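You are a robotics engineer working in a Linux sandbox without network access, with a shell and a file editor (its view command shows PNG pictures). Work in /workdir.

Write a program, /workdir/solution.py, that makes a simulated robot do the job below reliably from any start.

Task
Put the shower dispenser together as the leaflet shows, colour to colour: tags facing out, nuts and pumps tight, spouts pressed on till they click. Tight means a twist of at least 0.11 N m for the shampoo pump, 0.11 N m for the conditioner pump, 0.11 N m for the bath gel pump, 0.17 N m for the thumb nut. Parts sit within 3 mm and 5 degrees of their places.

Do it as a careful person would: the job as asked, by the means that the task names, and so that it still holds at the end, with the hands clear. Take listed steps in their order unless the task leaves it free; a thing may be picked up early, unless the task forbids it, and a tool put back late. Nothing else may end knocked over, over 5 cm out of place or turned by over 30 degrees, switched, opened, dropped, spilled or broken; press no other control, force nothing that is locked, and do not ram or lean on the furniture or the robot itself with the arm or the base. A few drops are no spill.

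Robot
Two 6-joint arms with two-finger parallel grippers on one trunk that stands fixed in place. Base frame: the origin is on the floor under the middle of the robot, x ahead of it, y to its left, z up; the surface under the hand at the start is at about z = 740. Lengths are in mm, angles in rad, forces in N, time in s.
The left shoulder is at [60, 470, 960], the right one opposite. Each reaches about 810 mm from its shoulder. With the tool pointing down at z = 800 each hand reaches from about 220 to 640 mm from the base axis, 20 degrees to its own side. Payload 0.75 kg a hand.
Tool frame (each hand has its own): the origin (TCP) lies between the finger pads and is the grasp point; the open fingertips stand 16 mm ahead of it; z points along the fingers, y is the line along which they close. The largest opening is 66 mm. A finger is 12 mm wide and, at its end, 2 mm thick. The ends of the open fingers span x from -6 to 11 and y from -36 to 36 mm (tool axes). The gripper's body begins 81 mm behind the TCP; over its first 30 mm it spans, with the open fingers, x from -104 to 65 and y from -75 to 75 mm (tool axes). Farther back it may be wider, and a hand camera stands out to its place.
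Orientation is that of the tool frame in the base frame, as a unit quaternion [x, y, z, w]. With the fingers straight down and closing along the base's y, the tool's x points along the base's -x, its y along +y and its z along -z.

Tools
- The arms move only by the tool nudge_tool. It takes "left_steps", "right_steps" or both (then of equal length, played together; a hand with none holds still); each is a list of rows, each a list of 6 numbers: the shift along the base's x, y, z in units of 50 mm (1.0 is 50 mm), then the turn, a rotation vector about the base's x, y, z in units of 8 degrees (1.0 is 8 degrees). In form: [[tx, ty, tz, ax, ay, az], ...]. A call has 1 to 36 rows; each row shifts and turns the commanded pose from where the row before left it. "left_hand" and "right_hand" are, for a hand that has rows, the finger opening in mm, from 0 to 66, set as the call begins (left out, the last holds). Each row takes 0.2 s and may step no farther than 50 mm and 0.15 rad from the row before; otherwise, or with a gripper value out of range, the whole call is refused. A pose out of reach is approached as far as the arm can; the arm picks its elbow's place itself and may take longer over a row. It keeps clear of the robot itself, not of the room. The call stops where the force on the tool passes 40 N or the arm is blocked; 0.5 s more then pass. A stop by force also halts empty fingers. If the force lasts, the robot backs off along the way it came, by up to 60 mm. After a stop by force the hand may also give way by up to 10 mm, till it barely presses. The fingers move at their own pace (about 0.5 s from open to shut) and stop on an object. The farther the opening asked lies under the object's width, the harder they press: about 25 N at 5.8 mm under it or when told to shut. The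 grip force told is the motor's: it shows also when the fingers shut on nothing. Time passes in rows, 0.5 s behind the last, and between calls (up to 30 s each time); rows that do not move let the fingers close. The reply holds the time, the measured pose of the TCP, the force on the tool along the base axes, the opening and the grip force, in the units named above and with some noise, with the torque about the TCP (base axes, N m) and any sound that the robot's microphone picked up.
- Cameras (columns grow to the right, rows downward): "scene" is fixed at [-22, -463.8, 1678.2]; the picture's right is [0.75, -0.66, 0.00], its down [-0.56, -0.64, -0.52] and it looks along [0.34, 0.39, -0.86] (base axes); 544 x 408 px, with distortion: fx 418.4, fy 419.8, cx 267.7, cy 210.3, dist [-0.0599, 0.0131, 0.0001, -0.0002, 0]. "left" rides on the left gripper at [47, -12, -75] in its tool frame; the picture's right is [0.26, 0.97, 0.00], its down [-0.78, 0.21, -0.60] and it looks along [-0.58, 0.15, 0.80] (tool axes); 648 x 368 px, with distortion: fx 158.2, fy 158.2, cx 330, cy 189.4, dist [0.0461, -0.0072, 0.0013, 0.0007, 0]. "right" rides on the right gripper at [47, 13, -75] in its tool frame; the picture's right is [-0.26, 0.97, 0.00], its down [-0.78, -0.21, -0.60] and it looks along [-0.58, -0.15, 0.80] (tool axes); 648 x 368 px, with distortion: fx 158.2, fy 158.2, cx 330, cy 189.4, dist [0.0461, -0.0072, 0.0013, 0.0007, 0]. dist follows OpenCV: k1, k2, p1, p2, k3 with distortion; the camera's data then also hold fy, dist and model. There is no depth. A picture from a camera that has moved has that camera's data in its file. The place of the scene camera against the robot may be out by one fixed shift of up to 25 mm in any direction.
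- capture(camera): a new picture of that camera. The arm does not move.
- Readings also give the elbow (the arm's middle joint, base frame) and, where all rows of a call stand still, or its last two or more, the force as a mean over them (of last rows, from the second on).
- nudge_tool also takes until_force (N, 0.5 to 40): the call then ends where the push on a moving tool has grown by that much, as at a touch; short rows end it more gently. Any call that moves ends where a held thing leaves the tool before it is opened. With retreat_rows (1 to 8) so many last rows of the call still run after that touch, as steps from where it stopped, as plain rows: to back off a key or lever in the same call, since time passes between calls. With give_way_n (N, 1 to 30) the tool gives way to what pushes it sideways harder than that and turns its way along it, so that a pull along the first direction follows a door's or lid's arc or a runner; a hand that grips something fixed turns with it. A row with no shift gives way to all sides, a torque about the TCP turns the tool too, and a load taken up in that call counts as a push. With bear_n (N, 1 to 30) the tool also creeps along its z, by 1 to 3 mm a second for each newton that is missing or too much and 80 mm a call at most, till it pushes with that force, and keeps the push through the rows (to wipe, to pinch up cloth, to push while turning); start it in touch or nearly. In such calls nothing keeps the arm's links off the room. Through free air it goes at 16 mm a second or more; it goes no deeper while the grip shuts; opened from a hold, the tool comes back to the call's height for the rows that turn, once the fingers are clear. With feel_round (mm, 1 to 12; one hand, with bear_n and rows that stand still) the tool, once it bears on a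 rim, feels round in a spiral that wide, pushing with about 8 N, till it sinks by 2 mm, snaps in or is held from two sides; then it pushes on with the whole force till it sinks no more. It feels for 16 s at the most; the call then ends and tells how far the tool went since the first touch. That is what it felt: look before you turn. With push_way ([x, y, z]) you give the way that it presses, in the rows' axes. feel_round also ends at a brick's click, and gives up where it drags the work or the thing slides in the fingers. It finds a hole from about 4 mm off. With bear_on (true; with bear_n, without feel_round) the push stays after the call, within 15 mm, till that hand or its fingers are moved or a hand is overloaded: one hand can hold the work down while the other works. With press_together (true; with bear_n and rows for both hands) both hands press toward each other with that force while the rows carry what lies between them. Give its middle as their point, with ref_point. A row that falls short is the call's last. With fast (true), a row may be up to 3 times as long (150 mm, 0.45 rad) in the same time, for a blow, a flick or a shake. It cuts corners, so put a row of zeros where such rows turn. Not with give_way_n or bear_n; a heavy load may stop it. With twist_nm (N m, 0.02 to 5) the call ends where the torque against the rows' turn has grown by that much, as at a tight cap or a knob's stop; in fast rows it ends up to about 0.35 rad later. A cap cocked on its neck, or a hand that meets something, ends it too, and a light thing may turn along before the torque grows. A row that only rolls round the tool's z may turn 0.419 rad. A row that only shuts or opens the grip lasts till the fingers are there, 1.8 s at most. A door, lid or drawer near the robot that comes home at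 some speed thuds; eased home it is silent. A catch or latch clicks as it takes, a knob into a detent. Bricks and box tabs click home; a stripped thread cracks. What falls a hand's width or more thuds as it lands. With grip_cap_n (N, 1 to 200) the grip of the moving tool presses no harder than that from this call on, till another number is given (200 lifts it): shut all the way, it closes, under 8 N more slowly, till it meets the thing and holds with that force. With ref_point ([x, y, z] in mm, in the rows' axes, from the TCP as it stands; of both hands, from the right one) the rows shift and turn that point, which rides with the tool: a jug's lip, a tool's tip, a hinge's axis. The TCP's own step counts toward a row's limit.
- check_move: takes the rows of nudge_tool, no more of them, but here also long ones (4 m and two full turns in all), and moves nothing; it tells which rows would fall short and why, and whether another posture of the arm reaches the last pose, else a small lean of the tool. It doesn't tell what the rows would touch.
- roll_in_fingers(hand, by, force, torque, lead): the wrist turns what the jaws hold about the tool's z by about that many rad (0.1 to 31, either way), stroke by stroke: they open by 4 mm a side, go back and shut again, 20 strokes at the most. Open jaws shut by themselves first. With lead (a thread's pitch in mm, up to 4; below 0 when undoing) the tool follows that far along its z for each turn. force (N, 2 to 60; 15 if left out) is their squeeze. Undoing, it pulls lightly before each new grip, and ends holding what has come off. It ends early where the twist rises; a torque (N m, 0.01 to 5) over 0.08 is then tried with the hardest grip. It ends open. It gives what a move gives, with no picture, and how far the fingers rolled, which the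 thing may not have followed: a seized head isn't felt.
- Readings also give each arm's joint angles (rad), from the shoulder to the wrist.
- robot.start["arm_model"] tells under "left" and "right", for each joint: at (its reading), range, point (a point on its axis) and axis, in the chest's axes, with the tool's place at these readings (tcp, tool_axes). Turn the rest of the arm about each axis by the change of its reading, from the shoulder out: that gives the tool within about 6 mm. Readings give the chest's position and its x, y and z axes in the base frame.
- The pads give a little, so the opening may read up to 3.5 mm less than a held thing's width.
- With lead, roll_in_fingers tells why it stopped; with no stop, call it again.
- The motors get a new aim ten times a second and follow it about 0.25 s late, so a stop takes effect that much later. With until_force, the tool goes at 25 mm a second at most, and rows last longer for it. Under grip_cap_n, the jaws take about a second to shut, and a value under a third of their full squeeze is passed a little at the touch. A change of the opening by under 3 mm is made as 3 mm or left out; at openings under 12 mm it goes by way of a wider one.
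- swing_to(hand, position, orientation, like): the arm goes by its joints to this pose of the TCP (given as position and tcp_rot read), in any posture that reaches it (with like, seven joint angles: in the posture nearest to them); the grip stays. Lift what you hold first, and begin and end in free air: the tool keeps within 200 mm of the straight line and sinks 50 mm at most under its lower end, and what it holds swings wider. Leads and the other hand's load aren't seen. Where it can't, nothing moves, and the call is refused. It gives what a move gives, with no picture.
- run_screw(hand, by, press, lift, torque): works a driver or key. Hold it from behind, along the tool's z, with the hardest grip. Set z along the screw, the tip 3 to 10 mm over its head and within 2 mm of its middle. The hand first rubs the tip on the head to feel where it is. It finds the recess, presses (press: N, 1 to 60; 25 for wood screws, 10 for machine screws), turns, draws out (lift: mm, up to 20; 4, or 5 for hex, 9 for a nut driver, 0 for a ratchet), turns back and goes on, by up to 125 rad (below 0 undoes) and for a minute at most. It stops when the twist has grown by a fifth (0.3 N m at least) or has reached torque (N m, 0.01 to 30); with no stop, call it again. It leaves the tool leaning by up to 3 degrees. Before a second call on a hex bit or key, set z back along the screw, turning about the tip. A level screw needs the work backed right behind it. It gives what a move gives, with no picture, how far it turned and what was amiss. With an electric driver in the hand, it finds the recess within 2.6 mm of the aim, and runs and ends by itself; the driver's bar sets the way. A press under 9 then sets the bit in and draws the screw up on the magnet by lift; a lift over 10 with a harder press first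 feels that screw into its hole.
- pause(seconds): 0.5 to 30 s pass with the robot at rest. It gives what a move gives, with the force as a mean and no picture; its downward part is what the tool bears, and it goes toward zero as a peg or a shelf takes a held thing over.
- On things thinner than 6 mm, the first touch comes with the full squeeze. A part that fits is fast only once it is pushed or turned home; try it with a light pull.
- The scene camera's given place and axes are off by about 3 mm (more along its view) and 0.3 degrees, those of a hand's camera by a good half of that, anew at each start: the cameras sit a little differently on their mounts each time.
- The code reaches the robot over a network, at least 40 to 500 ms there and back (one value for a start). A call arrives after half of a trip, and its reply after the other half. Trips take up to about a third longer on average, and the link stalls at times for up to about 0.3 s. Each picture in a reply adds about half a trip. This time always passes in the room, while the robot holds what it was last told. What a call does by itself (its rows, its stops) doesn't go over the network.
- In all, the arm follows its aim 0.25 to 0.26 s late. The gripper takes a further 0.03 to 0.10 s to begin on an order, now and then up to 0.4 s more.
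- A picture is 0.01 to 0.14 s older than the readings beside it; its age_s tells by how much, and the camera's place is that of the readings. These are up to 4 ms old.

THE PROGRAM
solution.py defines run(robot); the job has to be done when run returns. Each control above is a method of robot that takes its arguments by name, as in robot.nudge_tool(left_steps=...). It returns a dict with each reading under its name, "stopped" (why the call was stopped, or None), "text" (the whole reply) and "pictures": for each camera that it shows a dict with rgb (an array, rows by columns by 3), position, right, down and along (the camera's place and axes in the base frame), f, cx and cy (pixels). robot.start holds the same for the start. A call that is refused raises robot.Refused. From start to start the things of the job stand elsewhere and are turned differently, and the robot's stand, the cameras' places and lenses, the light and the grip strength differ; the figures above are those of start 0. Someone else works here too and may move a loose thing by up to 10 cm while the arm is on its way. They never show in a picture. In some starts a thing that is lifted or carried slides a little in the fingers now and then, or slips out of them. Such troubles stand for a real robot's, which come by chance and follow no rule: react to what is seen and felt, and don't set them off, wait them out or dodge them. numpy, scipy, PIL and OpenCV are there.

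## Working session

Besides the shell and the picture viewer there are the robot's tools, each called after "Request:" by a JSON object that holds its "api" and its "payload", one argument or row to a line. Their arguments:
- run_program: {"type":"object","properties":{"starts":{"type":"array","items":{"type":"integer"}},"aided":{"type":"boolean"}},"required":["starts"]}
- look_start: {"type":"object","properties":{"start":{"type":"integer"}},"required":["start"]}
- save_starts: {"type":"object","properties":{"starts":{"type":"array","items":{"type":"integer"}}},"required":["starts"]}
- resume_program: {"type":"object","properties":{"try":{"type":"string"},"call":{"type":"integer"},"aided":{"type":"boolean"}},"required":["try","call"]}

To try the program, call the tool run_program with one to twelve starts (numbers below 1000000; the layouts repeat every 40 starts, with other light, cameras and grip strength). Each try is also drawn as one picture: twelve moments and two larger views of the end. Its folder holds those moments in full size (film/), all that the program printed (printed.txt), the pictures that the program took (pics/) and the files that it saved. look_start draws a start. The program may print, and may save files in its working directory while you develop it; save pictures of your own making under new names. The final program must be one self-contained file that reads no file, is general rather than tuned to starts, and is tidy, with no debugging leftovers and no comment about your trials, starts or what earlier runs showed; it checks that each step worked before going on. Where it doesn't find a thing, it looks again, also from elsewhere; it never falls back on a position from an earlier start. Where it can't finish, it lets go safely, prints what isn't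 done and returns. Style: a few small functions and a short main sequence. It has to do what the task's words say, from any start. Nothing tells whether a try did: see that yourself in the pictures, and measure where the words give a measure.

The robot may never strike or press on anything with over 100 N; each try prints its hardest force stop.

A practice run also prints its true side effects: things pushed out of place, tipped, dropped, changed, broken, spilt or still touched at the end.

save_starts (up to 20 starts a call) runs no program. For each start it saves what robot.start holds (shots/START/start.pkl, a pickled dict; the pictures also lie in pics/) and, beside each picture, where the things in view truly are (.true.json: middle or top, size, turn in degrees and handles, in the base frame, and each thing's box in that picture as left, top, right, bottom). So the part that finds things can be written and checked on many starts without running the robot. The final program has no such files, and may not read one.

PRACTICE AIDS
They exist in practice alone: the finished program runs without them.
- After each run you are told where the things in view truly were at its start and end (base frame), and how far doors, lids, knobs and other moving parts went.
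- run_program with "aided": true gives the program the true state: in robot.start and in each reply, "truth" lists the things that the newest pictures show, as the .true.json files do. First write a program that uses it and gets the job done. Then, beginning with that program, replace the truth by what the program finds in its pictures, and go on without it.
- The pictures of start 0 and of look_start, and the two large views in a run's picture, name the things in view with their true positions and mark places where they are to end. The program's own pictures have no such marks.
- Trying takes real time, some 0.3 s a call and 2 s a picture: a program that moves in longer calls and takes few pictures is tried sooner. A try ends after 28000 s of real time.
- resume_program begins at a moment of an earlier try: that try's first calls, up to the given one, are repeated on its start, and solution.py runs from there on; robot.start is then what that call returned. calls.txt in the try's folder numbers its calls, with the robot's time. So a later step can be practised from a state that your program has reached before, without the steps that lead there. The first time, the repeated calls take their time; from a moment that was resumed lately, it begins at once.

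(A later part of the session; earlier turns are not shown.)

```bash
cd /workdir; cat src/c_vision.py
```

```text
from b_models import *  # DEV

# ---------------------------------------------------------------- fitting shapes to pictures


class Picture:
    """One picture, with the camera's pose as it was given and the things known to stand in the way."""

    def __init__(self, data):
        self.rgb = np.ascontiguousarray(data["rgb"], np.uint8)
        self.size = np.array(self.rgb.shape[1::-1])
        self.focal = np.array([data["f"], data.get("fy", data["f"])])
        self.centre = np.array([data["cx"], data["cy"]]) - 0.5
        self.dist = np.array(data.get("dist", np.zeros(5)), float)
        u, _, v = np.linalg.svd(np.array([data["right"], data["down"], data["along"]], float).T)
        self.given = shift(*data["position"])
        self.given[:3, :3] = u @ v
        self.screens = []

    def pixels(self, points):
        """Where points of the camera's frame show."""
        z = np.maximum(points[..., 2], 1e-3)
        x, y = points[..., 0] / z, points[..., 1] / z
        r = np.minimum(x * x + y * y, 6.5)
        k1, k2, p1, p2 = self.dist[:4]
        g = 1 + k1 * r + k2 * r * r
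        xy = np.stack([x * g + 2 * p1 * x * y + p2 * (r + 2 * x * x), y * g + p1 * (r + 2 * y * y) + 2 * p2 * x * y], -1)
        return np.clip(xy * self.focal + self.centre, -9e3, 9e3)

    def rays(self, pixels):
        xy = ((np.asarray(pixels, float) - self.centre) / self.focal).reshape(-1, 1, 2)
        xy = cv2.undistortPointsIter(xy, np.eye(3), self.dist, None, None, (3, 30, 1e-8))[:, 0]
        return unit(np.c_[xy, np.ones(len(xy))])

    def shows(self, points, screens=None, border=3):
        """Which points of the camera's frame are in the picture and not hidden."""
        uv = self.pixels(points)
        ok = (points[:, 2] > 10) & np.all((uv > border) & (uv < self.size - 1 - border), 1)
        reach, rays = norm(points, axis=1), unit(points)
        for model, pose in self.screens if screens is None else screens:
            near = ok & (norm(np.cross(rays, apply(pose, model.centre)), axis=1) < model.radius)
            if near.any():
                ok[near] = model.cast(inv(pose)[:3, 3], rays[near] @ pose[:3, :3])[0] > reach[near] - 1
        return ok


@lru_cache(4)
def smoothed(picture):
    """The picture a little blurred: as it is, and in linear light."""
    levels = np.linspace(0, 1, 256, dtype=np.float32)
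    return [cv2.GaussianBlur(cv2.LUT(picture.rgb, 255 * levels ** power), (0, 0), 0.6) for power in (1, 2.2)]


def sample(image, pixels):
    return cv2.remap(image, pixels.astype(np.float32), None, cv2.INTER_LINEAR, borderMode=cv2.BORDER_REPLICATE)


HUE = {"green": (-0.7, 1.6, -0.9), "pink": (0.7, -1.6, 0.9), "yellow": (0.2, 0.75, -2.7)}


def likeness(colours, material):
    """For rows of colours taken across an edge: a number that falls where the material ends."""
    r, g, b = np.moveaxis(colours, -1, 0)
    light = r + g + b + 15
    level = light.mean(-1, keepdims=True)
    if material == "black":
        return -light / level
    if material == "white":
        return 3 * b / level
    if material == "bright":
        return -np.cumsum(norm(np.diff(colours, axis=-2, prepend=colours[..., :1, :]), axis=-1), -1) / level
    return {"green": 2 * (g - r), "pink": 2 * (r + b - 2 * g), "yellow": r + g - 2 * b}.get(material, 3 * (b - r)) / light


def visible_outline(picture, model, pose, screens=None):
    """Outline of a model at `pose` in the camera's frame: its points, pixels, normals and materials."""
    i, out, material = model.outline(inv(pose)[:3, 3])
    points, out = apply(pose, model.points[i]), out @ pose[:3, :3].T
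    uv = picture.pixels(points)
    along = unit(picture.pixels(points + model.tangent[i] @ pose[:3, :3].T * 0.1) - uv)
    normal = along[:, ::-1] * [1, -1]
    normal *= np.sign(np.sum(normal * (picture.pixels(points + out * 0.1) - uv), 1))[:, None]
    keep = np.unique(np.c_[(uv / 1.5).round(), normal.round()], axis=0, return_index=True)[1]
    aside = out * norm(points, axis=1)[:, None] * 2 / picture.focal[0]
    for s in (-1, 1):
        keep = keep[picture.shows((points + s * aside)[keep], screens)]
    return model.points[i[keep]], uv[keep], normal[keep], material[keep]


def nearest_edges(picture, uv, normal, material, reach):
    """Along each normal: how far off the best edge of that material lies, and how sure it is (0 to 1)."""
    steps = np.arange(-reach - 1.5, reach + 1.6, 0.5)
    line = uv[:, None] + normal[:, None] * steps[:, None]
    beside = (normal[:, ::-1] * [0.8, -0.8])[:, None]
    soft, linear = (sum(sample(image, line + s * beside) for s in (-1, 0, 1)) / 3 for image in smoothed(picture))
    like = np.zeros(soft.shape[:2])
    for m in set(material):
        like[material == m] = likeness(soft[material == m], m)
        if m in HUE:
            linear[material == m] += (linear[material == m] @ HUE[m])[..., None] * HUE[m]
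    slope = norm(linear[:, 1:-3] - linear[:, 3:-1] + linear[:, :-4] - linear[:, 4:], axis=2)
    peak = (slope[:, 1:-1] >= slope[:, :-2]) & (slope[:, 1:-1] > slope[:, 2:])
    steps = steps[3:-3]
    score = np.where(peak, np.minimum(like[:, 1:-5] - like[:, 5:-1], 0.6), 0) * np.exp(-0.5 * (steps / reach) ** 2)
    row, best = np.arange(len(uv)), score.argmax(1)
    a, b, c = (slope[row, best + k] for k in range(3))
    offset = steps[best] + np.clip(0.25 * (a - c) / np.minimum(a - 2 * b + c, -1e-6), -0.25, 0.25)
    return offset, np.clip((score[row, best] - 0.04) / 0.12, 0, 1)


class Fit:
    """The pose that lays a model's outline on the edges of one or more views.

    A view is (picture, pose of the reference frame in the camera's, screens); `spread` is how far
    the guess may be off along and about the axes of the frame `about`, by default its own.
    """

    def __init__(self, views, model, guess, spread, reaches=(6, 4, 3, 2), about=None):
        self.pose, self.share, self.count, self.information = guess, 0.0, 0, np.zeros((6, 6))
        about = guess if about is None else about
        inner, x, prior = inv(about) @ guess, np.zeros(6), np.diag(1 / np.square(spread))
        for reach in reaches:
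            pairs, sure = [], []
            for picture, frame, screens in views:
                points, uv, normal, material = visible_outline(picture, model, frame @ about @ pose_of(x) @ inner, screens)
                if len(uv):
                    offset, weight = nearest_edges(picture, uv, normal, material, reach)
                    pairs.append((picture, frame @ about, apply(inner, points), uv + normal * offset[:, None], normal))
                    sure.extend(weight)
            self.shown = len(sure)
            if len(sure) < 8:
                return
            for softness in (0.5, 0.35, 0.25):
                miss = self.misses(pairs, x + np.eye(7, 6) * 1e-4)
                miss, slopes = miss[6], (miss[:6] - miss[6]) / 1e-4
                weight = np.array(sure) / (1 + (miss / (reach * softness)) ** 2) * 2 / reach ** 2
                information = slopes * weight @ slopes.T
                x -= np.linalg.solve(information + prior, slopes @ (weight * miss) + prior @ x)
        hit = (np.array(sure) > 0) & (abs(self.misses(pairs, [x])[0]) < 1.2)
        self.pose, self.share, self.count, self.information = about @ pose_of(x) @ inner, hit.mean(), hit.sum(), information

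    def worth(self):
        return self.count / (self.shown + 20)

    @staticmethod
    def misses(pairs, sixes):
        steps = np.array([pose_of(x) for x in sixes])
        out = []
        for picture, frame, points, edge, normal in pairs:
            poses = (frame @ steps).transpose(0, 2, 1)
            out.append(np.sum((picture.pixels(points @ poses[:, :3, :3] + poses[:, 3:, :3]) - edge) * normal, -1))
        return np.hstack(out)


def fit_on_table(views, thing, guess, off):
    """Fit a resting thing that may be `off` mm from the guess."""
    spread = [off, off, 1.5, thing.rock, thing.rock, off / thing.model.radius]
    fit = Fit(views, thing.model, guess, spread, (7, 5, 4, 3, 2), shift(*guess[:3, 3]))
    fit.pose = thing.turned_like(fit.pose, guess)
    return fit


# ---------------------------------------------------------------- finding things by their colours

LEVELS = np.array([4, 11, 17, 24, 31, 50, 75, 100, 118, 160, 215])
WOOD = np.array([0.23, -0.35])
WHOLE_TABLE = (160, 920, -635, 650)


def ramp(values, none, full):
    return np.clip((values - none) / (full - none), 0, 1)


def colour_maps(picture):
    """For each material, how much each pixel looks like it (0 to 255), with the wood as white balance."""
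    r, g, b = np.moveaxis(np.log(smoothed(picture)[0] + 8), -1, 0)
    red, blue, light = r - g, b - g, g - 4.8
    wood = np.hypot(red - WOOD[0], blue - WOOD[1]) < 0.12
    if wood.mean() > 0.03:
        red, blue, light = (c - np.float32(np.median(c[wood]) - w) for c, w in zip((red, blue, light), (*WOOD, 0)))
    grey = ramp(np.hypot(red, blue), 0.33, 0.18)
    maps = {"green": ramp(red, -0.1, -0.2) * ramp(blue, -0.15, -0.35), "pink": ramp(red + blue, 0.1, 0.28),
            "yellow": ramp(blue + 1.5 * red - 0.2 * light, -0.09, -0.22) * ramp(red, 0.04, 0.12), "steel": grey,
            "white": grey * ramp(light, -0.5, 0.1), "slate": grey * ramp(light, 0.4, -0.1), "black": grey * ramp(light, -0.4, -0.9)}
    return {material: (image * 255).astype(np.uint8) for material, image in maps.items()}


def blot(picture, mask, points):
    """Clear the mask where the hull of some points of the camera's frame shows."""
    points = points[points[:, 2] > 0.3 * norm(points, axis=1)]
    if len(points):
        hull = cv2.convexHull(picture.pixels(points).round().astype(np.int32))
        cv2.polylines(cv2.fillConvexPoly(mask, hull, 0), [hull], True, 0, 4)


def spread_out(points, count):
    """Some of the points, as far apart as they can be."""
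    chosen, far = [], np.full(len(points), np.inf)
    while len(chosen) < count and far.max() > 3:
        chosen.append(points[far.argmax()])
        far = np.minimum(far, norm(points - chosen[-1], axis=1))
    return chosen


def probes(model, rest):
    """For each material of a resting thing, points in and around it: (level, x and y, weight)."""
    rng, edge, out = np.random.default_rng(0), apply(rest, model.points), {}
    for material in sorted(set(model.material) - {"bright", "unseen", "none"}):
        own = model.material[model.piece] == material
        a = np.sort(rng.choice(np.flatnonzero(own), 6000))
        b = a[np.lexsort((rng.random(len(a)), model.piece[a]))]
        inside = edge[a] + (edge[b] - edge[a]) * rng.uniform(0.05, 0.5, (len(a), 1))
        around = edge[a] + 7 * unit(rng.normal(size=inside.shape) * [1, 1, 0])
        around = around[cKDTree(np.r_[inside, edge[a]][:, :2]).query(around[:, :2])[0] > 5]
        depth = cKDTree(around[:, :2]).query(inside[:, :2])[0]
        for points, weight in ((inside[depth > 6.5], 1), (around, -1)):
            level = LEVELS[abs(points[:, 2:] - LEVELS).argmin(1)]
            chosen = spread_out(np.c_[points[:, :2], level][abs(points[:, 2] - level) < 3.6], 60)
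            out.setdefault(material, []).extend((p[2], p[:2], weight / len(chosen)) for p in chosen)
    return out


class Finder:
    """Lays the colours of some pictures over the table, level by level, and scans them for a shape."""

    def __init__(self, pictures, cameras, area=WHOLE_TABLE):
        self.pictures, self.cameras, self.area = pictures, cameras, area
        self.maps = [colour_maps(p) for p in pictures]
        self.open = [{kind: np.full(p.size[::-1], 255, np.uint8) for kind in (*BAY, "grey", "high", "low")} for p in pictures]
        for picture, masks in zip(pictures, self.open):
            for (model, pose), kind in product(picture.screens, ("high", "low")):
                for k in range(len(model.pieces)):
                    blot(picture, masks[kind], apply(pose, model.points[model.piece == k]))

    def rule_out(self, thing):
        """Let nothing else be found in the pixels that a known thing explains or hides."""
        for k, (material, _) in enumerate(thing.model.pieces):
            points = apply(thing.pose, thing.model.points[thing.model.piece == k])
            for picture, camera, masks in zip(self.pictures, self.cameras, self.open):
                blot(picture, masks.get(material, masks["grey"]), apply(inv(camera), points))
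                blot(picture, masks["low"], apply(inv(camera), points[points[:, 2] > TABLE + 36]))

    def layer(self, material, level, cell, pad):
        """The share of the views that show the material, for each cell at that height."""
        x, y = (np.arange(low + (1.5 - pad) * cell, high + (pad + 4) * cell, 4 * cell) for low, high in (self.area[:2], self.area[2:]))
        grid = np.stack(np.meshgrid(x, y, TABLE + level, indexing="ij"), -1)[:, :, 0]
        total = np.zeros((2, 4 * len(x), 4 * len(y)), np.float32)
        for picture, camera, maps, masks in zip(self.pictures, self.cameras, self.maps, self.open):
            points = apply(inv(camera), grid)
            weight = (points[..., 2] > 0.3 * norm(points, axis=-1)) * (300 / np.clip(norm(points, axis=-1), 200, 600)) ** 3
            uv, weight = (cv2.resize(a.astype(np.float32), None, fx=4, fy=4) for a in (picture.pixels(points), weight))
            weight *= cv2.remap(masks.get(material, masks["grey"]) & masks["low" if level < 36 else "high"], uv, None, cv2.INTER_NEAREST)
            total[0] += weight * cv2.remap(maps[material], uv, None, cv2.INTER_LINEAR)
            total[1] += weight
        return cv2.GaussianBlur(((total[0] / 255 + 3) / (total[1] + 10)) ** 2, (0, 0), 0.5)

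    def scan(self, thing, rest, count=4):
        """The likeliest poses of a thing that rests in a given way, each with its score."""
        cell, spots = (3.0 if thing.model.radius < 80 else 6.0), probes(thing.model, rest)
        pad = int(max(norm(xy) for group in spots.values() for _, xy, _ in group) / cell) + 2
        layers = {(m, level): self.layer(m, level, cell, pad) for m in spots for level in {spot[0] for spot in spots[m]}}
        nx, ny = (int((high - low) / cell) for low, high in (self.area[:2], self.area[2:]))
        span = 2 * np.pi / (len(thing.alike) if abs(rest[2, 2]) > 0.9 else 1)
        best, best_yaw = np.zeros((nx, ny), np.float32), np.zeros((nx, ny))
        for yaw in np.arange(0, span, 2 / pad):
            score, spin = 1, turn(2, yaw)[:2, :2] / cell
            for material, group in spots.items():
                match = np.zeros((nx, ny), np.float32)
                for level, xy, weight in group:
                    i, j = (spin @ xy + pad).round().astype(int)
                    cv2.scaleAdd(layers[material, level][i:i + nx, j:j + ny], weight, match, match)
                score = score * np.maximum(match if material == thing.model.material[0] else 0.4 + match, 0)
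            best_yaw[score > best] = yaw
            best = np.maximum(best, score)
        found = []
        for _ in range(count):
            i, j = np.unravel_index(best.argmax(), best.shape)
            found.append((best[i, j], on_table(self.area[0] + i * cell, self.area[2] + j * cell, best_yaw[i, j]) @ rest))
            cv2.circle(best, (int(j), int(i)), 6, 0, -1)
        return found

    def check(self, thing, pose, others):
        """Fit a thing near a pose in the views that show it best."""
        views = []
        for picture, camera in zip(self.pictures, self.cameras):
            points = apply(inv(camera) @ pose, thing.model.points[::len(thing.model.points) // 30])
            screens = picture.screens + [(other.model, inv(camera) @ other.pose) for other in others]
            shown = picture.shows(points, screens).mean() if picture.shows(points, []).mean() > 0.3 else 0
            views.append((shown ** 2 / norm(points, axis=1).mean(), (picture, inv(camera), screens)))
        views = [view for worth, view in sorted(views, key=lambda v: -v[0])[:3] if worth > 0]
        return fit_on_table(views, thing, pose, 6)

    def find(self, thing, rests, others, least):
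        """The best pose for a thing at which that share of its outline is seen; None if there is none."""
        best = (0.03, None)
        for score, pose in sorted((c for rest in rests for c in self.scan(thing, rest)), key=lambda c: -c[0])[:8]:
            score *= 0.3 ** any(norm(gap(pose, wrong)[:2]) < 15 for wrong in thing.not_at)
            if score > best[0]:
                fit = self.check(thing, pose, others)
                if fit.share > least and score * fit.share ** 2 > best[0]:
                    best = (score * fit.share ** 2, fit.pose)
                    self.last = np.array([score, fit.share])  # DEV
        return best[1]
```

```bash
cd /workdir; cat src/d_arm.py
```

```text
from c_vision import *  # DEV

# ---------------------------------------------------------------- calibration and arm control


JITTER = np.array([1.2, 1.8, 2.5, 2.5, 3, 3.5]) / 1000
STIFFNESS = np.array([43, 265, 227, 78, 37, 10.4]) * 1000


class Trouble(Exception):
    """A step that did not work."""


class Stopped(Trouble):
    """A move that the robot ended early."""


class Moved(Trouble):
    """The holder has been moved."""


class OutOfReach(Trouble):
    """A step for which there is no room."""


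class Calibration:
    """Kalman filter over what the joint readings hide, with the holder as its landmark.

    For each arm: six joint offsets, six droops under weight, the camera's shift and turn on its
    mount and the shoulder's on the trunk. Then the holder's x, y and yaw.
    """

    PART = {"left": slice(0, 24), "right": slice(24, 48)}

    def __init__(self):
        arm = np.r_[np.array([1.2, 1.2, 1.2, 2.5, 1.5, 2.5]) * DEG, np.array([0, 0.05, 0.1, 0.3, 0.3, 0]) * DEG,
                    1.7, 1.7, 2.4, [0.2 * DEG] * 3, 3, 3, 2, [0.3 * DEG] * 3]
        self.x = np.zeros(51)
        self.cov = np.diag(np.r_[arm, arm, 0, 0, 0] ** 2)

    def state(self, side, x=None):
        return (self.x if x is None else x)[self.PART[side]].reshape(4, 6)

    def holder(self, x=None):
        return on_table(*(self.x if x is None else x)[48:])

    def loosen_holder(self, by, pose=None):
        """Allow for the holder standing that many mm off."""
        self.cov[48:, 48:] += np.diag([by, by, by / 150]) ** 2
        if pose is not None:
            self.x[48:] = *pose[:2, 3], yaw_of(pose)

    def bend(self, side, q, x=None):
        offsets, droops = self.state(side, x)[:2]
        return offsets + droops * weight_torque(q)

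    def trunk(self, side, x=None):
        return shift(*SHOULDER[side]) @ pose_of(self.state(side, x)[3]) @ shift(*-SHOULDER[side])

    def tool(self, side, q, x=None):
        return self.trunk(side, x) @ forward(side, q + self.bend(side, q, x))

    def mount(self, arm, x=None):
        return arm.mount @ pose_of(self.state(arm.side, x)[2])

    def camera(self, picture, x=None):
        return self.tool(picture.arm.side, picture.q, x) @ self.mount(picture.arm, x)

    def loosen_joints(self, side):
        """Allow for what the model misses from one posture to the next."""
        offsets = np.arange(6) + self.PART[side].start
        self.cov[offsets, offsets] += (0.05 * DEG) ** 2

    def learn(self, expected, fit):
        """Take in a fit in the camera's frame; expected(x) is the pose that a state foretells for it."""
        def miss(x):
            return six_of(inv(fit.pose) @ expected(x))
        noise = inv(fit.information + np.eye(6) * 1e-6) * 3 + np.diag(np.r_[[0.3] * 3, [0.1 * DEG] * 3] ** 2)
        x = self.x
        for _ in range(2):
            now = miss(x)
            slopes = np.array([(miss(x + e * 1e-5) - now) / 1e-5 for e in np.eye(len(x))]).T
            gain = self.cov @ slopes.T @ inv(slopes @ self.cov @ slopes.T + noise)
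            x = self.x - gain @ (now + slopes @ (self.x - x))
        note('learn', fit.share, fit.count, 'before', miss(self.x) / UNITS, 'holder', x[48:] / [1, 1, DEG])  # DEV
        self.x, self.cov = x, self.cov - gain @ slopes @ self.cov


class Arm:
    """Moves one arm through joint angles, allowing for the slack that friction leaves in each joint."""

    def __init__(self, robot, side, calibration):
        self.robot, self.side, self.calibration = robot, side, calibration
        self.sounds, self.held, self.in_hand, self.parked = "", None, None, False
        self.take(robot.start)
        self.slack, self.slack_cov = np.ones((6, 2)), np.array([np.diag([0, 0.2]) ** 2] * 6)
        self.start_anew()
        self.mount = inv(forward(side, self.q)) @ Picture(robot.start["pictures"][side]).given
        self.pictures = 0

    def start_anew(self):
        """The robot has made the measured pose its commanded one."""
        self.aim, self.heading, self.slack[:, 0] = self.q + self.sag(self.q), np.zeros(6), 0
        self.slack_cov[:, 0, 0] += 0.003 ** 2
        self.bare_slack = self.slack.copy()

    def take(self, reply):
        side = self.side
        q = np.delete(reply[side + "_joint angles"], 2) * ([1] * 6 if side == "right" else [-1, 1, 1, -1, 1, -1])
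        read = shift(*reply[side + "_position"])
        read[:3, :3] = Rotation.from_quat(reply[side + "_tcp_rot"]).as_matrix()
        fine = inverse(side, moved(read, gap(read, forward(side, q)) * [0, 0, 0, 0.5, 0.5, 0.5]))
        self.q = q if fine is None or abs(fine - q).max() > 0.05 else fine
        self.opening, self.grip = reply[side + "_gripper_width"], reply[side + "_grasp_force"]
        self.reply, self.sounds = reply, self.sounds + str(reply.get("heard") or "")

    def tool(self, q=None):
        return self.calibration.tool(self.side, self.q if q is None else q)

    def joints(self, tool, margin=0.03):
        """The joint readings at which the tool truly has this pose; None where it cannot."""
        q = inverse(self.side, inv(self.calibration.trunk(self.side)) @ tool)
        if q is not None:
            q = q - self.calibration.bend(self.side, q - self.calibration.state(self.side)[0])
            if np.all((q > JOINT_LOW + margin) & (q < JOINT_HIGH - margin)):
                return q
        return None

    def path(self, tools):
        """Joint readings for some poses; the arm waits out those that it cannot reach."""
        path = [self.q]
        for tool in tools:
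            q = self.joints(tool, -0.03)
            path.append(path[-1] if q is None else q)
        return path[1:]

    def play(self, q):
        return ([2.2, 10.5, 7.5, 2, 3.5, 3] + [0, 1.25, 0, 3, 3, 0] * abs(weight_torque(q))) / 1000

    def sag(self, q):
        return [0, -3.3, -1.2, -5, -5, 0] * weight_torque(q) / 1000

    def aim_for(self, q):
        return q + self.sag(q) + self.slack[:, 0] + self.slack[:, 1] * self.heading * self.play(q)

    def send(self, aims, opening=None, **options):
        rows = []
        for a, b in zip([self.aim, *aims], aims):
            step = gap(forward(self.side, a), forward(self.side, b))
            only_rolls = abs(b - a)[:5].max() < 1e-6
            n = int(max(norm(step[:3]) / 49, norm(step[3:]) / (0.41 if only_rolls else 0.147))) + 1
            rows += [(step / n / [50, 50, 50, 8 * DEG, 8 * DEG, 8 * DEG]).tolist()] * n
        if opening is not None:
            options[self.side + "_hand"] = float(opening)
        for i in range(0, len(rows), 36):
            self.take(self.robot.nudge_tool(**{self.side + "_steps": rows[i:i + 36]}, **options))
            if self.reply["stopped"]:
                note('STOPPED', self.reply["stopped"])  # DEV
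                self.start_anew()
                raise Stopped(f"the {self.side} arm was stopped: {self.reply['stopped']}")
        self.aim = np.array(aims[-1])

    def follow(self, path, push=None, **options):
        """Go through joint readings, one a row: in touch with a push (N), or in free air, which tells more about the slack."""
        start, aims = self.q, []
        for a, b, force in zip([start, *path], path, np.broadcast_to(0 if push is None else push, (len(path), 3))):
            self.heading = np.where(abs(b - a) > 2e-4, np.sign(b - a), self.heading)
            aims.append(self.aim_for(b) + force @ jacobian(self.side, b)[:3] / STIFFNESS)
        self.send(aims + aims[-1:], **options)
        if push is None:
            travel = min(abs(self.q - start).max(), 0.5)
            for j, (lag, play) in enumerate(zip(self.aim - self.q - self.sag(self.q), self.play(self.q))):
                cov = self.slack_cov[j] + np.diag([play * 0.15, 0.03]) ** 2 * (travel + 0.05)
                h = np.array([1, self.heading[j] * play])
                gain = cov @ h / (h @ cov @ h + JITTER[j] ** 2)
                self.slack[j] += gain * (lag - h @ self.slack[j])
                self.slack_cov[j] = cov - np.outer(gain, h @ cov)

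    def sweep(self, a, b, step=42.0, straight=False):
        """Joint readings from a to b, evenly spaced in the joints or along the tool's straight way."""
        if straight:
            path = [self.joints(tool, -0.03) for tool in line(self.tool(a), self.tool(b), step)]
            return None if any(q is None for q in path) or abs(np.diff([a, *path], axis=0)).max() > 0.3 else path
        tools = [forward(self.side, a + (b - a) * t) for t in np.linspace(0, 1, 7)]
        fastest = max(max(norm(g[:3]), norm(g[3:]) * 330) for g in map(gap, tools, tools[1:])) * 6
        return list(np.linspace(a, b, int(fastest / step) + 2)[1:])

    def go(self, goal, step=25.0, push=None):
        """Go straight to a pose; with a push (N), bear down with that much at the end."""
        path = self.path(line(self.tool(), goal, step))
        self.follow(path, None if push is None else np.linspace(0, -push * UP, len(path) + 1)[1:])

    def settle(self, goal, within=0.8, tries=4):
        """Correct till the tool is that near to a pose."""
        for k in range(tries):
            miss = gap(self.tool(), goal)
            if norm(miss * [1, 1, 0.4, 30, 30, 30]) < within:
                break
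            self.go(goal)
        note('settle', k, gap(self.tool(), goal) / [1, 1, 1, DEG, DEG, DEG])  # DEV

    def swing(self, axis, grip, first, last, step, **options):
        """Carry a grip round the z of `axis` from one angle to another."""
        path, aims = self.path([axis @ turn(2, a) @ grip for a in np.linspace(first, last, int(abs(last - first) / step) + 2)]), []
        for a, b in zip(path, path[1:]):
            self.heading = np.clip((b - a) / step / 0.02, -1, 1)
            aims.append(self.aim_for(b))
        self.send(aims, **options)

    def angle_round(self, axis, grip, first, last):
        """At which angle of a swing the tool stands."""
        angles = np.linspace(first, last, 25)
        paths = [(self.joints(axis @ turn(2, a) @ grip, -0.1), a) for a in angles]
        near = min((norm(q - self.q), a) for q, a in paths if q is not None)[1]
        return near + yaw_of(inv(axis @ turn(2, near)) @ self.tool() @ inv(grip))

    def outward(self):
        """The level directions away from the shoulder and round it."""
        out = unit((self.tool()[:3, 3] - SHOULDER[self.side]) * [1, 1, 0])
        return out, np.cross(UP, out)

    def rake(self, tool, size, rock):
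        """Bear down and zigzag across a pose, away from the shoulder: that way the joints leave the hand free to drop."""
        (out, aside), phases = self.outward(), np.r_[0, 0, np.linspace(0, 7 * np.pi, 29)]
        path = self.path([moved(tool, [*size * ((a / 10 - 1) * out + np.sin(a) * aside), 0, 0, rock * np.sin(a * 4 / 7)]) for a in phases])
        self.follow(path, 0.3 * (out + np.outer(np.cos(phases), aside)) - 3 * UP)

    def side_play(self):
        """How far the hand follows an order to go 12 mm from side to side."""
        (_, aside), tool, ends = self.outward(), self.tool(), []
        for way in (6, -6):
            self.follow(self.path([shift(*way * aside) @ tool] * 2), -1.5 * UP)
            ends.append(self.tool()[:3, 3] @ aside)
        note('side play', ends[0] - ends[1])  # DEV
        self.follow(self.path([shift(*(np.mean(ends) - ends[1]) * aside) @ self.tool()]), -1.5 * UP)
        return ends[0] - ends[1]

    def hold(self, thing, in_hand=None):
        """Note what the fingers hold now; its weight changes the slack."""
        self.held, self.in_hand, self.held_width = thing, in_hand, self.opening
        if thing is None:
            self.slack = self.bare_slack
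        else:
            self.bare_slack = self.slack.copy()
            self.slack_cov[1:5, 0, 0] += 0.004 ** 2 * isinstance(thing, (Refill, Plate))

    def relax(self, opening=None):
        """Stop pushing any way."""
        self.heading = np.zeros(6)
        self.send([self.aim_for(self.q)] * 2, opening)

    def jaws(self, opening):
        """Open or shut the fingers, and wait till they are there."""
        self.relax(opening)
        for _ in range(3):
            if self.grip < 12 if opening == 0 else abs(self.opening - opening) > 3:
                self.send([self.aim])

    def look(self):
        picture = Picture(self.robot.capture(camera=self.side)["pictures"][self.side])
        self.pictures += 1
        mount = inv(forward(self.side, self.q)) @ picture.given
        self.mount = moved(self.mount, gap(self.mount, mount) / self.pictures)
        self.q = inverse(self.side, picture.given @ inv(self.mount))
        picture.arm, picture.q = self, self.q
        picture.screens = [(fingers(round(self.opening)), inv(self.calibration.mount(self)))]
        return picture
```

```bash
cd /workdir; cat src/e_plan.py
```

```text
from d_arm import *  # DEV

# ---------------------------------------------------------------- keeping clear

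GRIPPER_BLOCKS = ((-19, 19, -75.5, 75.5, -99, -78), (-36, 19, -21, 21, -135, -88), (-112, -60, -25, 25, -136, -94),
                  (-60, -36, -12, 12, -135, -114), (19, 66, -28, 28, -94, -69), (-32, 32, -32, 32, -200, -135))
ROBOT_BASE = (-300, 168, -650, 650, 0, 833, 0)
BASE_MARGIN = 11.0
PARKED_HAND = {"left": (120, 390, 390, 600, 1070, 1400, 0), "right": (120, 390, -600, -390, 1070, 1400, 0)}


def skin(corners, step=9.0):
    """Points all over the hull of some corners."""
    points = []
    for a, b, c in corners[ConvexHull(corners).simplices]:
        n = int(max(norm(a - b), norm(b - c), norm(c - a)) / step) + 1
        points += [a + (b - a) * i / n + (c - a) * j / n for i in range(n + 1) for j in range(n + 1 - i)]
    points = np.r_[corners, points]
    return points[np.unique((points / step * 1.3).round(), axis=0, return_index=True)[1]]


@lru_cache(None)
def gripper_skin(opening):
    wedge = np.r_[box(-4, 9, 0, 2.5, 16, 16), box(26, 26, 6, 29, -43, -56), box(-29, -29, 6, 29, -50, -58), box(-19, 19, 7, 28, -76, -76)]
    pair = [skin((wedge + [0, opening / 2, 0]) * [1, s, 1], 6.0) for s in (-1, 1)]
    return np.vstack(pair + [skin(box(*block), 12.0) for block in GRIPPER_BLOCKS])


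def in_reach(arm, tool):
    return norm(tool[:3, 3] - tool[:3, 2] * HAND - SHOULDER[arm.side]) < UPPER + FOREARM


def leaning(tool):
    return 1.2 * np.arccos(min(1, -tool[2, 2]))


class Room:
    """What a hand has to keep off: the robot itself, and some things, given as (thing, pose)."""

    def __init__(self, poses):
        self.poses = poses
        placed = [(np.eye(4), s) for s in (*PARKED_HAND.values(), ROBOT_BASE)]
        placed += [(pose, s) for thing, pose in poses for s in thing.solids]
        solids = np.array([s for _, s in placed], float)
        self.half, self.grown = (solids[:, 1:6:2] - solids[:, 0:6:2]) / 2, solids[:, 6]
        self.into = np.array([inv(pose @ shift(*c)) for (pose, _), c in zip(placed, solids[:, 0:6:2] + self.half)])
        self.strains = {}

    def distances(self, points, which):
        into = self.into[which]
        out = np.maximum(abs(into[:, :3, :3] @ points.T + into[:, :3, 3:]) - self.half[which][:, :, None], 0) ** 2
        return np.sqrt(np.maximum(np.sqrt(out[:, 0] + out[:, 1]) - self.grown[which][:, None], 0) ** 2 + out[:, 2])

    def distance(self, points, side="left", cap=40.0):
        """How far each point is from the nearest solid, as far as one arm is concerned."""
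        near = self.distances(points[::max(1, len(points) // 50)], slice(None)).min(1) < cap + 30
        near[list(PARKED_HAND).index(side)] = False
        return self.distances(points, near).min(0, initial=cap)

    def clearance(self, arm, q, opening, load=None):
        """How far the hand, the forearm and a load (points in the tool's frame) stay from everything.

        The fingertips count as farther off than they are, since they are meant to come close.
        """
        f = arm.calibration.trunk(arm.side) @ frames(arm.side, q + arm.calibration.bend(arm.side, q))
        hand = gripper_skin(2 * round(opening / 2))
        points = apply(f[6], hand)
        if points[:, 0].min() < ROBOT_BASE[1] + 50:
            over = np.maximum(apply(forward(arm.side, q), hand)[:, ::2] - ROBOT_BASE[1::4], 0)
            if norm(over, axis=1).min() < BASE_MARGIN:
                return 0.0
        free = np.minimum(self.distance(points, arm.side, 30), points[:, 2] - TABLE)
        least = (free * np.interp(hand[:, 2], [-20, 5], [1, 5])).min()
        least = min(least, self.distance(np.linspace(f[2, :3, 3], f[3, :3, 3], 10), arm.side, 68).min() - 38)
        if load is not None:
            points = apply(f[6], load)
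            least = min(least, self.distance(points, arm.side).min(), points[:, 2].min() - TABLE)
        return least

    def strain(self, arm, tool, opening, way):
        """What speaks against coming to a tool pose from `way` off; infinite where it cannot be done."""
        if not in_reach(arm, tool):
            return np.inf
        key = (arm.side, opening, (np.r_[tool.ravel(), way].round(2) + 0.0).tobytes())
        if key not in self.strains:
            self.strains[key], path, free = np.inf, [], np.inf
            for offset in (0 * way, way / 2, way, -8 * UP):
                path.append(arm.joints(shift(*offset) @ tool, 0.1))
                if path[-1] is None or abs(path[-1] - path[0]).max() > 1.0:
                    return np.inf
            for q in path[:3]:
                free = min(free, self.clearance(arm, q, opening))
                if free < 2.5:
                    return np.inf
            _, _, elbow, _, wrist, _ = np.min(path, 0)
            self.strains[key] = (12 / free + 6 * max(0, 0.65 - elbow) + 6 * max(0, 0.6 - wrist)
                                 + 0.15 * abs(path[0][[3, 5]]).sum() + leaning(tool))
        return self.strains[key]


def load_points(thing, pose):
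    return apply(pose, thing.model.points[::max(1, len(thing.model.points) // 250)])


def home(arm):
    out = np.sign(SHOULDER[arm.side][1])
    return inverse(arm.side, shift(270, 500 * out, 1090) @ tool_down(0.15 * out))


def ways_up(arm, q):
    """Stops that lead from some joint readings up into free air, ever higher."""
    yield [q]
    tool = forward(arm.side, q)
    for height in (45, 100, 170, 250):
        wrist = tool[:3, 3] - tool[:3, 2] * HAND - SHOULDER[arm.side] + height * UP
        inward = min(0, np.sqrt(max(598 ** 2 - wrist[2] ** 2, 150 ** 2)) - norm(wrist[:2])) * unit(wrist[:2])
        stop = inverse(arm.side, shift(*inward, height) @ tool)
        if stop is not None and abs(stop - q).max() < 1.8:
            yield [q, np.clip(stop, JOINT_LOW + 0.03, JOINT_HIGH - 0.03)]


def wander(arm, trees, clear, tries):
    """Grow two trees of ways by random steps till they can be joined; gives the stops from one root to the other."""
    rng = np.random.default_rng(0)
    for k in range(tries):
        own, other = trees[k % 3 // 2], trees[1 - k % 3 // 2]
        way = own[rng.integers(len(own), size=2).max()]
        step = rng.normal(size=6) * np.repeat(rng.random(2) * [80, 0.5], 3)
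        q = arm.joints(moved(arm.tool(way[-1]), step))
        if q is not None and abs(q - way[-1]).max() < 1.5 and clear([way[-1], q]):
            own += [way + up for up in islice(ways_up(arm, q), 0, None, 3) if clear(up)]
            meet = min(other, key=lambda way: norm(way[-1] - own[-1][-1]) * rng.uniform(1, 1.5))
            if clear([own[-1][-1], meet[-1]]):
                rest, stops = (own[-1] + meet[::-1])[::1 if own is trees[0] else -1], []
                while len(rest) > 1:
                    stops.append(rest[0])
                    rest = rest[max((j for j in range(2, len(rest)) if clear([rest[0], rest[j]])), default=1):]
                return stops + rest
    return None


def route(room, arm, start, goal, opening, thing=None, in_hand=None, tries=0):
    """Joint readings, one a row, that lead clear of everything from start to goal; None if none are found."""
    load = None if thing is None else load_points(thing, in_hand)
    ends = [(forward(arm.side, q)[:3, 3], room.clearance(arm, q, opening, load)) for q in (start, goal)]
    upright = isinstance(thing, Refill) and max(tilt_of(forward(arm.side, q) @ in_hand) for q in (start, goal)) + 0.25

    @lru_cache(None)
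    def leg(a, b, straight=False):
        if a > b:
            return leg(b, a) and leg(b, a)[::-1]
        rows, since = [np.array(a)], 0.0
        for q in arm.sweep(np.array(a), np.array(b), 10.5, straight) or [None]:
            if q is None or upright and tilt_of(forward(arm.side, q) @ in_hand) > upright:
                return None if straight else leg(a, b, True)
            at, free = forward(arm.side, q)[:3, 3], room.clearance(arm, q, opening, load)
            if free < min(12 if tries else 18, *(0.7 * own + 0.06 * norm(at - end) - 1 for end, own in ends)):
                return None
            since += 10.5
            if since >= min(42, 1.6 * free):
                rows, since = rows + [q], 0.0
        return rows + [np.array(b)] * (since > 0)

    def clear(stops):
        return all(leg(tuple(a), tuple(b)) for a, b in zip(stops, stops[1:]))

    trees = [list(filter(clear, ways_up(arm, q))) for q in (start, goal)]
    ways = sorted(product(enumerate(trees[0]), enumerate(trees[1])), key=lambda pair: pair[0][0] + pair[1][0])
    ways = (out + middle + into[::-1] for middle, ((_, out), (_, into)) in product(([], [home(arm)]), ways))
    stops = next(filter(clear, ways), None) or wander(arm, trees, clear, tries)
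    return stops and [q for a, b in zip(stops, stops[1:]) for q in leg(tuple(a), tuple(b))[1:]]


# ---------------------------------------------------------------- choosing hand and grip

Hold = namedtuple("Hold", "cost arm grip width pose way then", defaults=[None] * 3)
SET_DOWN = 4.0
WIDE, NARROW = 16, 10


def way_up(thing, pose, grip, ledges=()):
    """The rise from a grip that takes the fingers clear of the thing, and the thing clear of its ledges."""
    return UP * max(thing.top(pose) - pose[2] @ grip[:, 3] + 45, max(ledges, default=0) + 20)


def ranked(room, holds, spare):
    """Those of some holds that an open hand can come to, each with its strain added, the cheapest first."""
    queue = [(hold.cost + leaning(hold.pose @ hold.grip) + 0.4, False, k) for k, hold in enumerate(holds)]
    heapify(queue)
    while queue:
        cost, final, k = heappop(queue)
        hold = holds[k]
        if final:
            yield hold._replace(cost=cost)
        else:
            strain = room.strain(hold.arm, hold.pose @ hold.grip, min(66, hold.width + spare), hold.way)
            if strain < np.inf:
                heappush(queue, (hold.cost + strain, True, k))


def all_holds(arms, thing):
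    return [Hold(cost, arm, grip, width) for (cost, grip, width), arm in product(thing.grips, arms)]


def takes(room, holds, thing, pose):
    """Those of the holds by which a thing can be taken from a pose, from above or along the fingers.

    A grip is made a little shallower where the fingertips would meet what the thing lies on.
    """
    pose = shift(z=max(0, TABLE - min(pose[2, 3], apply(pose, thing.model.corners)[:, 2].min()))) @ pose
    options = []
    for hold, askew in product(holds, (0, *thing.askew)):
        tool = pose @ hold.grip @ PADS @ turn(0, askew * DEG) @ inv(PADS)
        if tool[2, 2] < -0.5 and in_reach(hold.arm, tool):
            half = min(66, hold.width + WIDE) / 2 + 2.5
            tips = apply(tool, box(-4, 9, -half, half, 16, 16)[::2]) + np.arange(7)[:, None, None] * UP
            free = np.minimum(room.distance(tips.reshape(-1, 3), cap=2).reshape(7, 4), tips[:, :, 2] - TABLE).min(1)
            for rise in np.flatnonzero(free > 0.9)[:1]:
                grip = inv(pose) @ shift(z=rise) @ pose @ hold.grip
                first = Hold(hold.cost + rise ** 2 / 16 + abs(askew) / 4, hold.arm, grip, hold.width, shift(z=rise) @ tool @ inv(grip), way_up(thing, pose, grip))
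                options += [first] + [first._replace(cost=first.cost + 2, way=10 * UP - 55 * tool[:3, 2])] * int(tool[2, 2] > -0.95)
    return ranked(room, options, WIDE)


def puts(room, holds, thing, goal, ledges=()):
    """Those of the holds by which a thing can be put down at a goal, or in a pose that looks the same."""
    goals, ways = [goal @ spin for spin in thing.alike], [way_up(thing, goal, hold.grip, ledges) for hold in holds]
    return ranked(room, [Hold(*hold[:4], pose, way, hold) for hold, way in zip(holds, ways) for pose in goals
                         if pose[2] @ hold.grip[:, 2] < 0.1], NARROW)


def free_spots(room, thing, rest, near):
    """Poses just above the bare table with room around them, those near to a point first."""
    rest = shift(*-apply(rest, thing.model.centre)[:2]) @ rest
    yaws = np.arange(0, 2 * np.pi / (len(thing.alike) if rest[2, 2] > 0.9 else 1), np.pi / 4)
    spots = []
    for x, y, yaw in product(range(225, 600, 35), range(-525, 526, 35), yaws):
        pose = on_table(x, y, yaw, SET_DOWN) @ rest
        points = load_points(thing, pose)[::10]
        free = room.distance(np.r_[points, points + 70 * UP], cap=60).min()
        if free > 18:
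            spots.append((np.hypot(x - near[0], 2 * (y - near[1])) / 2 - 3 * free, pose))
    return [pose for _, pose in sorted(spots, key=itemgetter(0))]


def usual_holds(arms, thing):
    return [hold for hold in all_holds(arms, thing) if hold.cost <= 2]


def set_downs(room, holds, thing, onward, near):
    """Ways to set a thing down on the table so that one of the onward holds can take it again, if possible upright."""
    found = []
    for rest in (rest for rest in thing.rests if holds and onward and apply(rest, thing.model.corners)[:, 2].min() < 2):
        for k, spot in enumerate(free_spots(room, thing, rest, near)[:400] if not found else ()):
            for put in islice(puts(room, holds[:12], thing, spot), 1):
                found += [put._replace(cost=put.cost + take.cost + 3) for take in islice(takes(room, onward, thing, shift(z=-SET_DOWN) @ spot), 1)]
            if k > 40 and len(found) > 15:
                break
    return sorted(found, key=itemgetter(0))[:6]


def transfers(room, arms, holds, thing, goal):
    """Ways to bring a held thing to a goal, or else to a spot where it can be gripped anew, the best first."""
    found = list(islice(puts(room, [hold for hold in holds if hold.width > thing.firm - 6], thing, goal, thing.ledges), 6))
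    if not found or found[0].cost > 11:
        onward = [put for hold in usual_holds(arms, thing) for put in islice(puts(room, [hold], thing, goal, thing.ledges), 1)]
        found += set_downs(room, holds, thing, onward, (250, 0))
    return sorted(found, key=itemgetter(0))


def best_stroke(room, arms, thing, place):
    """How to turn a part on its thread with the least ado: (worth, arm, grip, first angle, last angle)."""
    height, width = thing.hold
    angles, best = np.arange(-24, 25) * 15 * DEG, (0,)
    for lean, arm in product(range(0, 61, 6), arms):
        grip = shift(z=height + 3 * ramp(lean, 0, 30)) @ tool_down(0, lean * DEG) @ shift(z=-PADS[2, 3])
        low, last = None, None
        for angle in angles if best[0] < (6 if lean < 12 else 3.2) / (1 + lean / 40) else ():
            tool = place @ turn(2, angle) @ grip
            q = arm.joints(tool) if room.strain(arm, tool, width + NARROW, 30 * UP) < 8 else None
            low = angle if q is None or last is None or abs(q - last).max() > 0.6 else max(low, angle - 5.5)
            last = q
            best = max(best, ((angle - low) / (1 + lean / 40), arm, grip, angle, low), key=itemgetter(0))
    return best


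# ---------------------------------------------------------------- making room


AWKWARD = 11.0
FOOTPRINT = np.array(list(product(np.linspace(-145, 145, 25), np.linspace(-55, 55, 10), [5.0])))


def take_cost(arms, poses, part):
    """How awkward it is to take a part from among some other things."""
    room = Room(poses)
    if room.distance(load_points(part, shift(z=12) @ part.pose)).min() == 0 and Room(
            [(thing, pose) for thing, pose in poses if isinstance(thing, Pump)]).distance(load_points(part, shift(z=12) @ part.pose)).min() == 0:
        return 50.0
    return next(takes(room, all_holds(arms, part), part, part.pose), [99.0])[0]


def dragged(pose, point, pull):
    """The poses that the holder goes through when it is dragged by one of its points."""
    poses, count = [pose], int(norm(pull) / 14) + 1
    for _ in range(count):
        x, y, _ = poses[-1][:3, :3] @ point
        spin = (x * pull[1] - y * pull[0]) / count / (x * x + y * y + 140 ** 2)
        poses.append(moved(poses[-1], [pull[0] / count + spin * y, pull[1] / count - spin * x, 0, 0, 0, spin]))
    return poses


def remoteness(pose, parts):
    """How badly the places of some parts lie for the hands, with the holder at a pose."""
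    total = max(0, 270 - apply(pose, FOOTPRINT)[:, 0].min()) / 10
    for part in parts:
        far = [norm((pose @ part.place)[:2, 3] - shoulder[:2]) for shoulder in SHOULDER.values()]
        far = far[int(part.pose[1, 3] < 0)] if isinstance(part, Plate) else min(far)
        total += max(0, far - 575) / (8 if isinstance(part, (Plate, Nut)) else 25)
    return total


def in_the_way(parts, way):
    """Those of some loose parts that the holder meets on a way, or comes too close to at its end."""
    passed, reached = (cKDTree(np.vstack([apply(pose, FOOTPRINT)[:, :2] for pose in poses])) for poses in (way, way[-1:]))
    spots = {part: load_points(part, part.pose)[::4, :2] for part in parts}
    return [part for part in parts if passed.query(spots[part])[0].min() < 7 or len(way) > 1 and reached.query(spots[part])[0].min() < 18]


def pulls(room, arms, holder, parts):
    """Ways to drag the holder, the best for fitting some parts first: (cost, hold, poses on the way)."""
    fixed = Room([(thing, pose) for thing, pose in room.poses if isinstance(thing, (Fixture, Plate))])
    free = min(14, fixed.distance(apply(holder.pose, FOOTPRINT)).min() - 1)
    holds = {(hold.arm, round(hold.grip[0, 3] / 100)): hold for hold in list(takes(room, all_holds(arms, holder), holder, holder.pose))[::-1]}
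    queue = []
    for length, angle, hold in product((30, 60, 90, 130, 180), range(0, 360, 20), holds.values()):
        way = dragged(holder.pose, hold.grip[:3, 3], apply(turn(2, angle * DEG), (length, 0, 0)))
        heappush(queue, (remoteness(way[-1], parts) + 3 + length / 150 + hold.cost / 5, False, len(queue), hold, way))
    while queue:
        cost, final, k, hold, way = heappop(queue)
        if final:
            yield cost, hold, way
        elif all(fixed.distance(apply(pose, FOOTPRINT)).min() > free for pose in way) and can_drag(room, holder, hold, way):
            heappush(queue, (cost + 3 * len(in_the_way(parts, way)), True, k, hold, way))


def can_drag(room, thing, hold, way):
    """Whether a hand can go along with a thing, once the loose parts are out of the way."""
    fixed = [(other, pose) for other, pose in room.poses if other is not thing]
    return all(Room([*fixed, (thing, pose)]).strain(hold.arm, pose @ hold.grip, hold.width + NARROW, hold.way) < 9 for pose in way[:0:-3])


def stand_shifts(room, arms, stand, part):
    """Ways to slide the pump stand a little, so that a part is easier to take: (cost, hold, poses on the way)."""
    others = [(thing, pose) for thing, pose in room.poses if thing not in (stand, part)]
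    around, found = Room([*others, (part, part.pose)]), []
    holds = list(islice(takes(room, all_holds(arms, stand), stand, stand.pose), 8))
    for length, angle, yaw in product((38, 25), range(0, 360, 30), (0, -18, 18)):
        pose = moved(stand.first_pose, [*apply(turn(2, angle * DEG), (length, 0, 0)), 0, 0, yaw * DEG])
        way = [stand.pose, *line(stand.pose, pose, 12)]
        before, after = ((around.distance(load_points(stand, at)) < 3).sum() for at in (stand.pose, pose))
        for hold in islice((hold for hold in holds if can_drag(room, stand, hold, way)), 1):
            found.append((take_cost(arms, [*others, (stand, pose)], part) + max(0, after - before) + abs(yaw) / 20, hold, way))
    return sorted(found, key=itemgetter(0))
```

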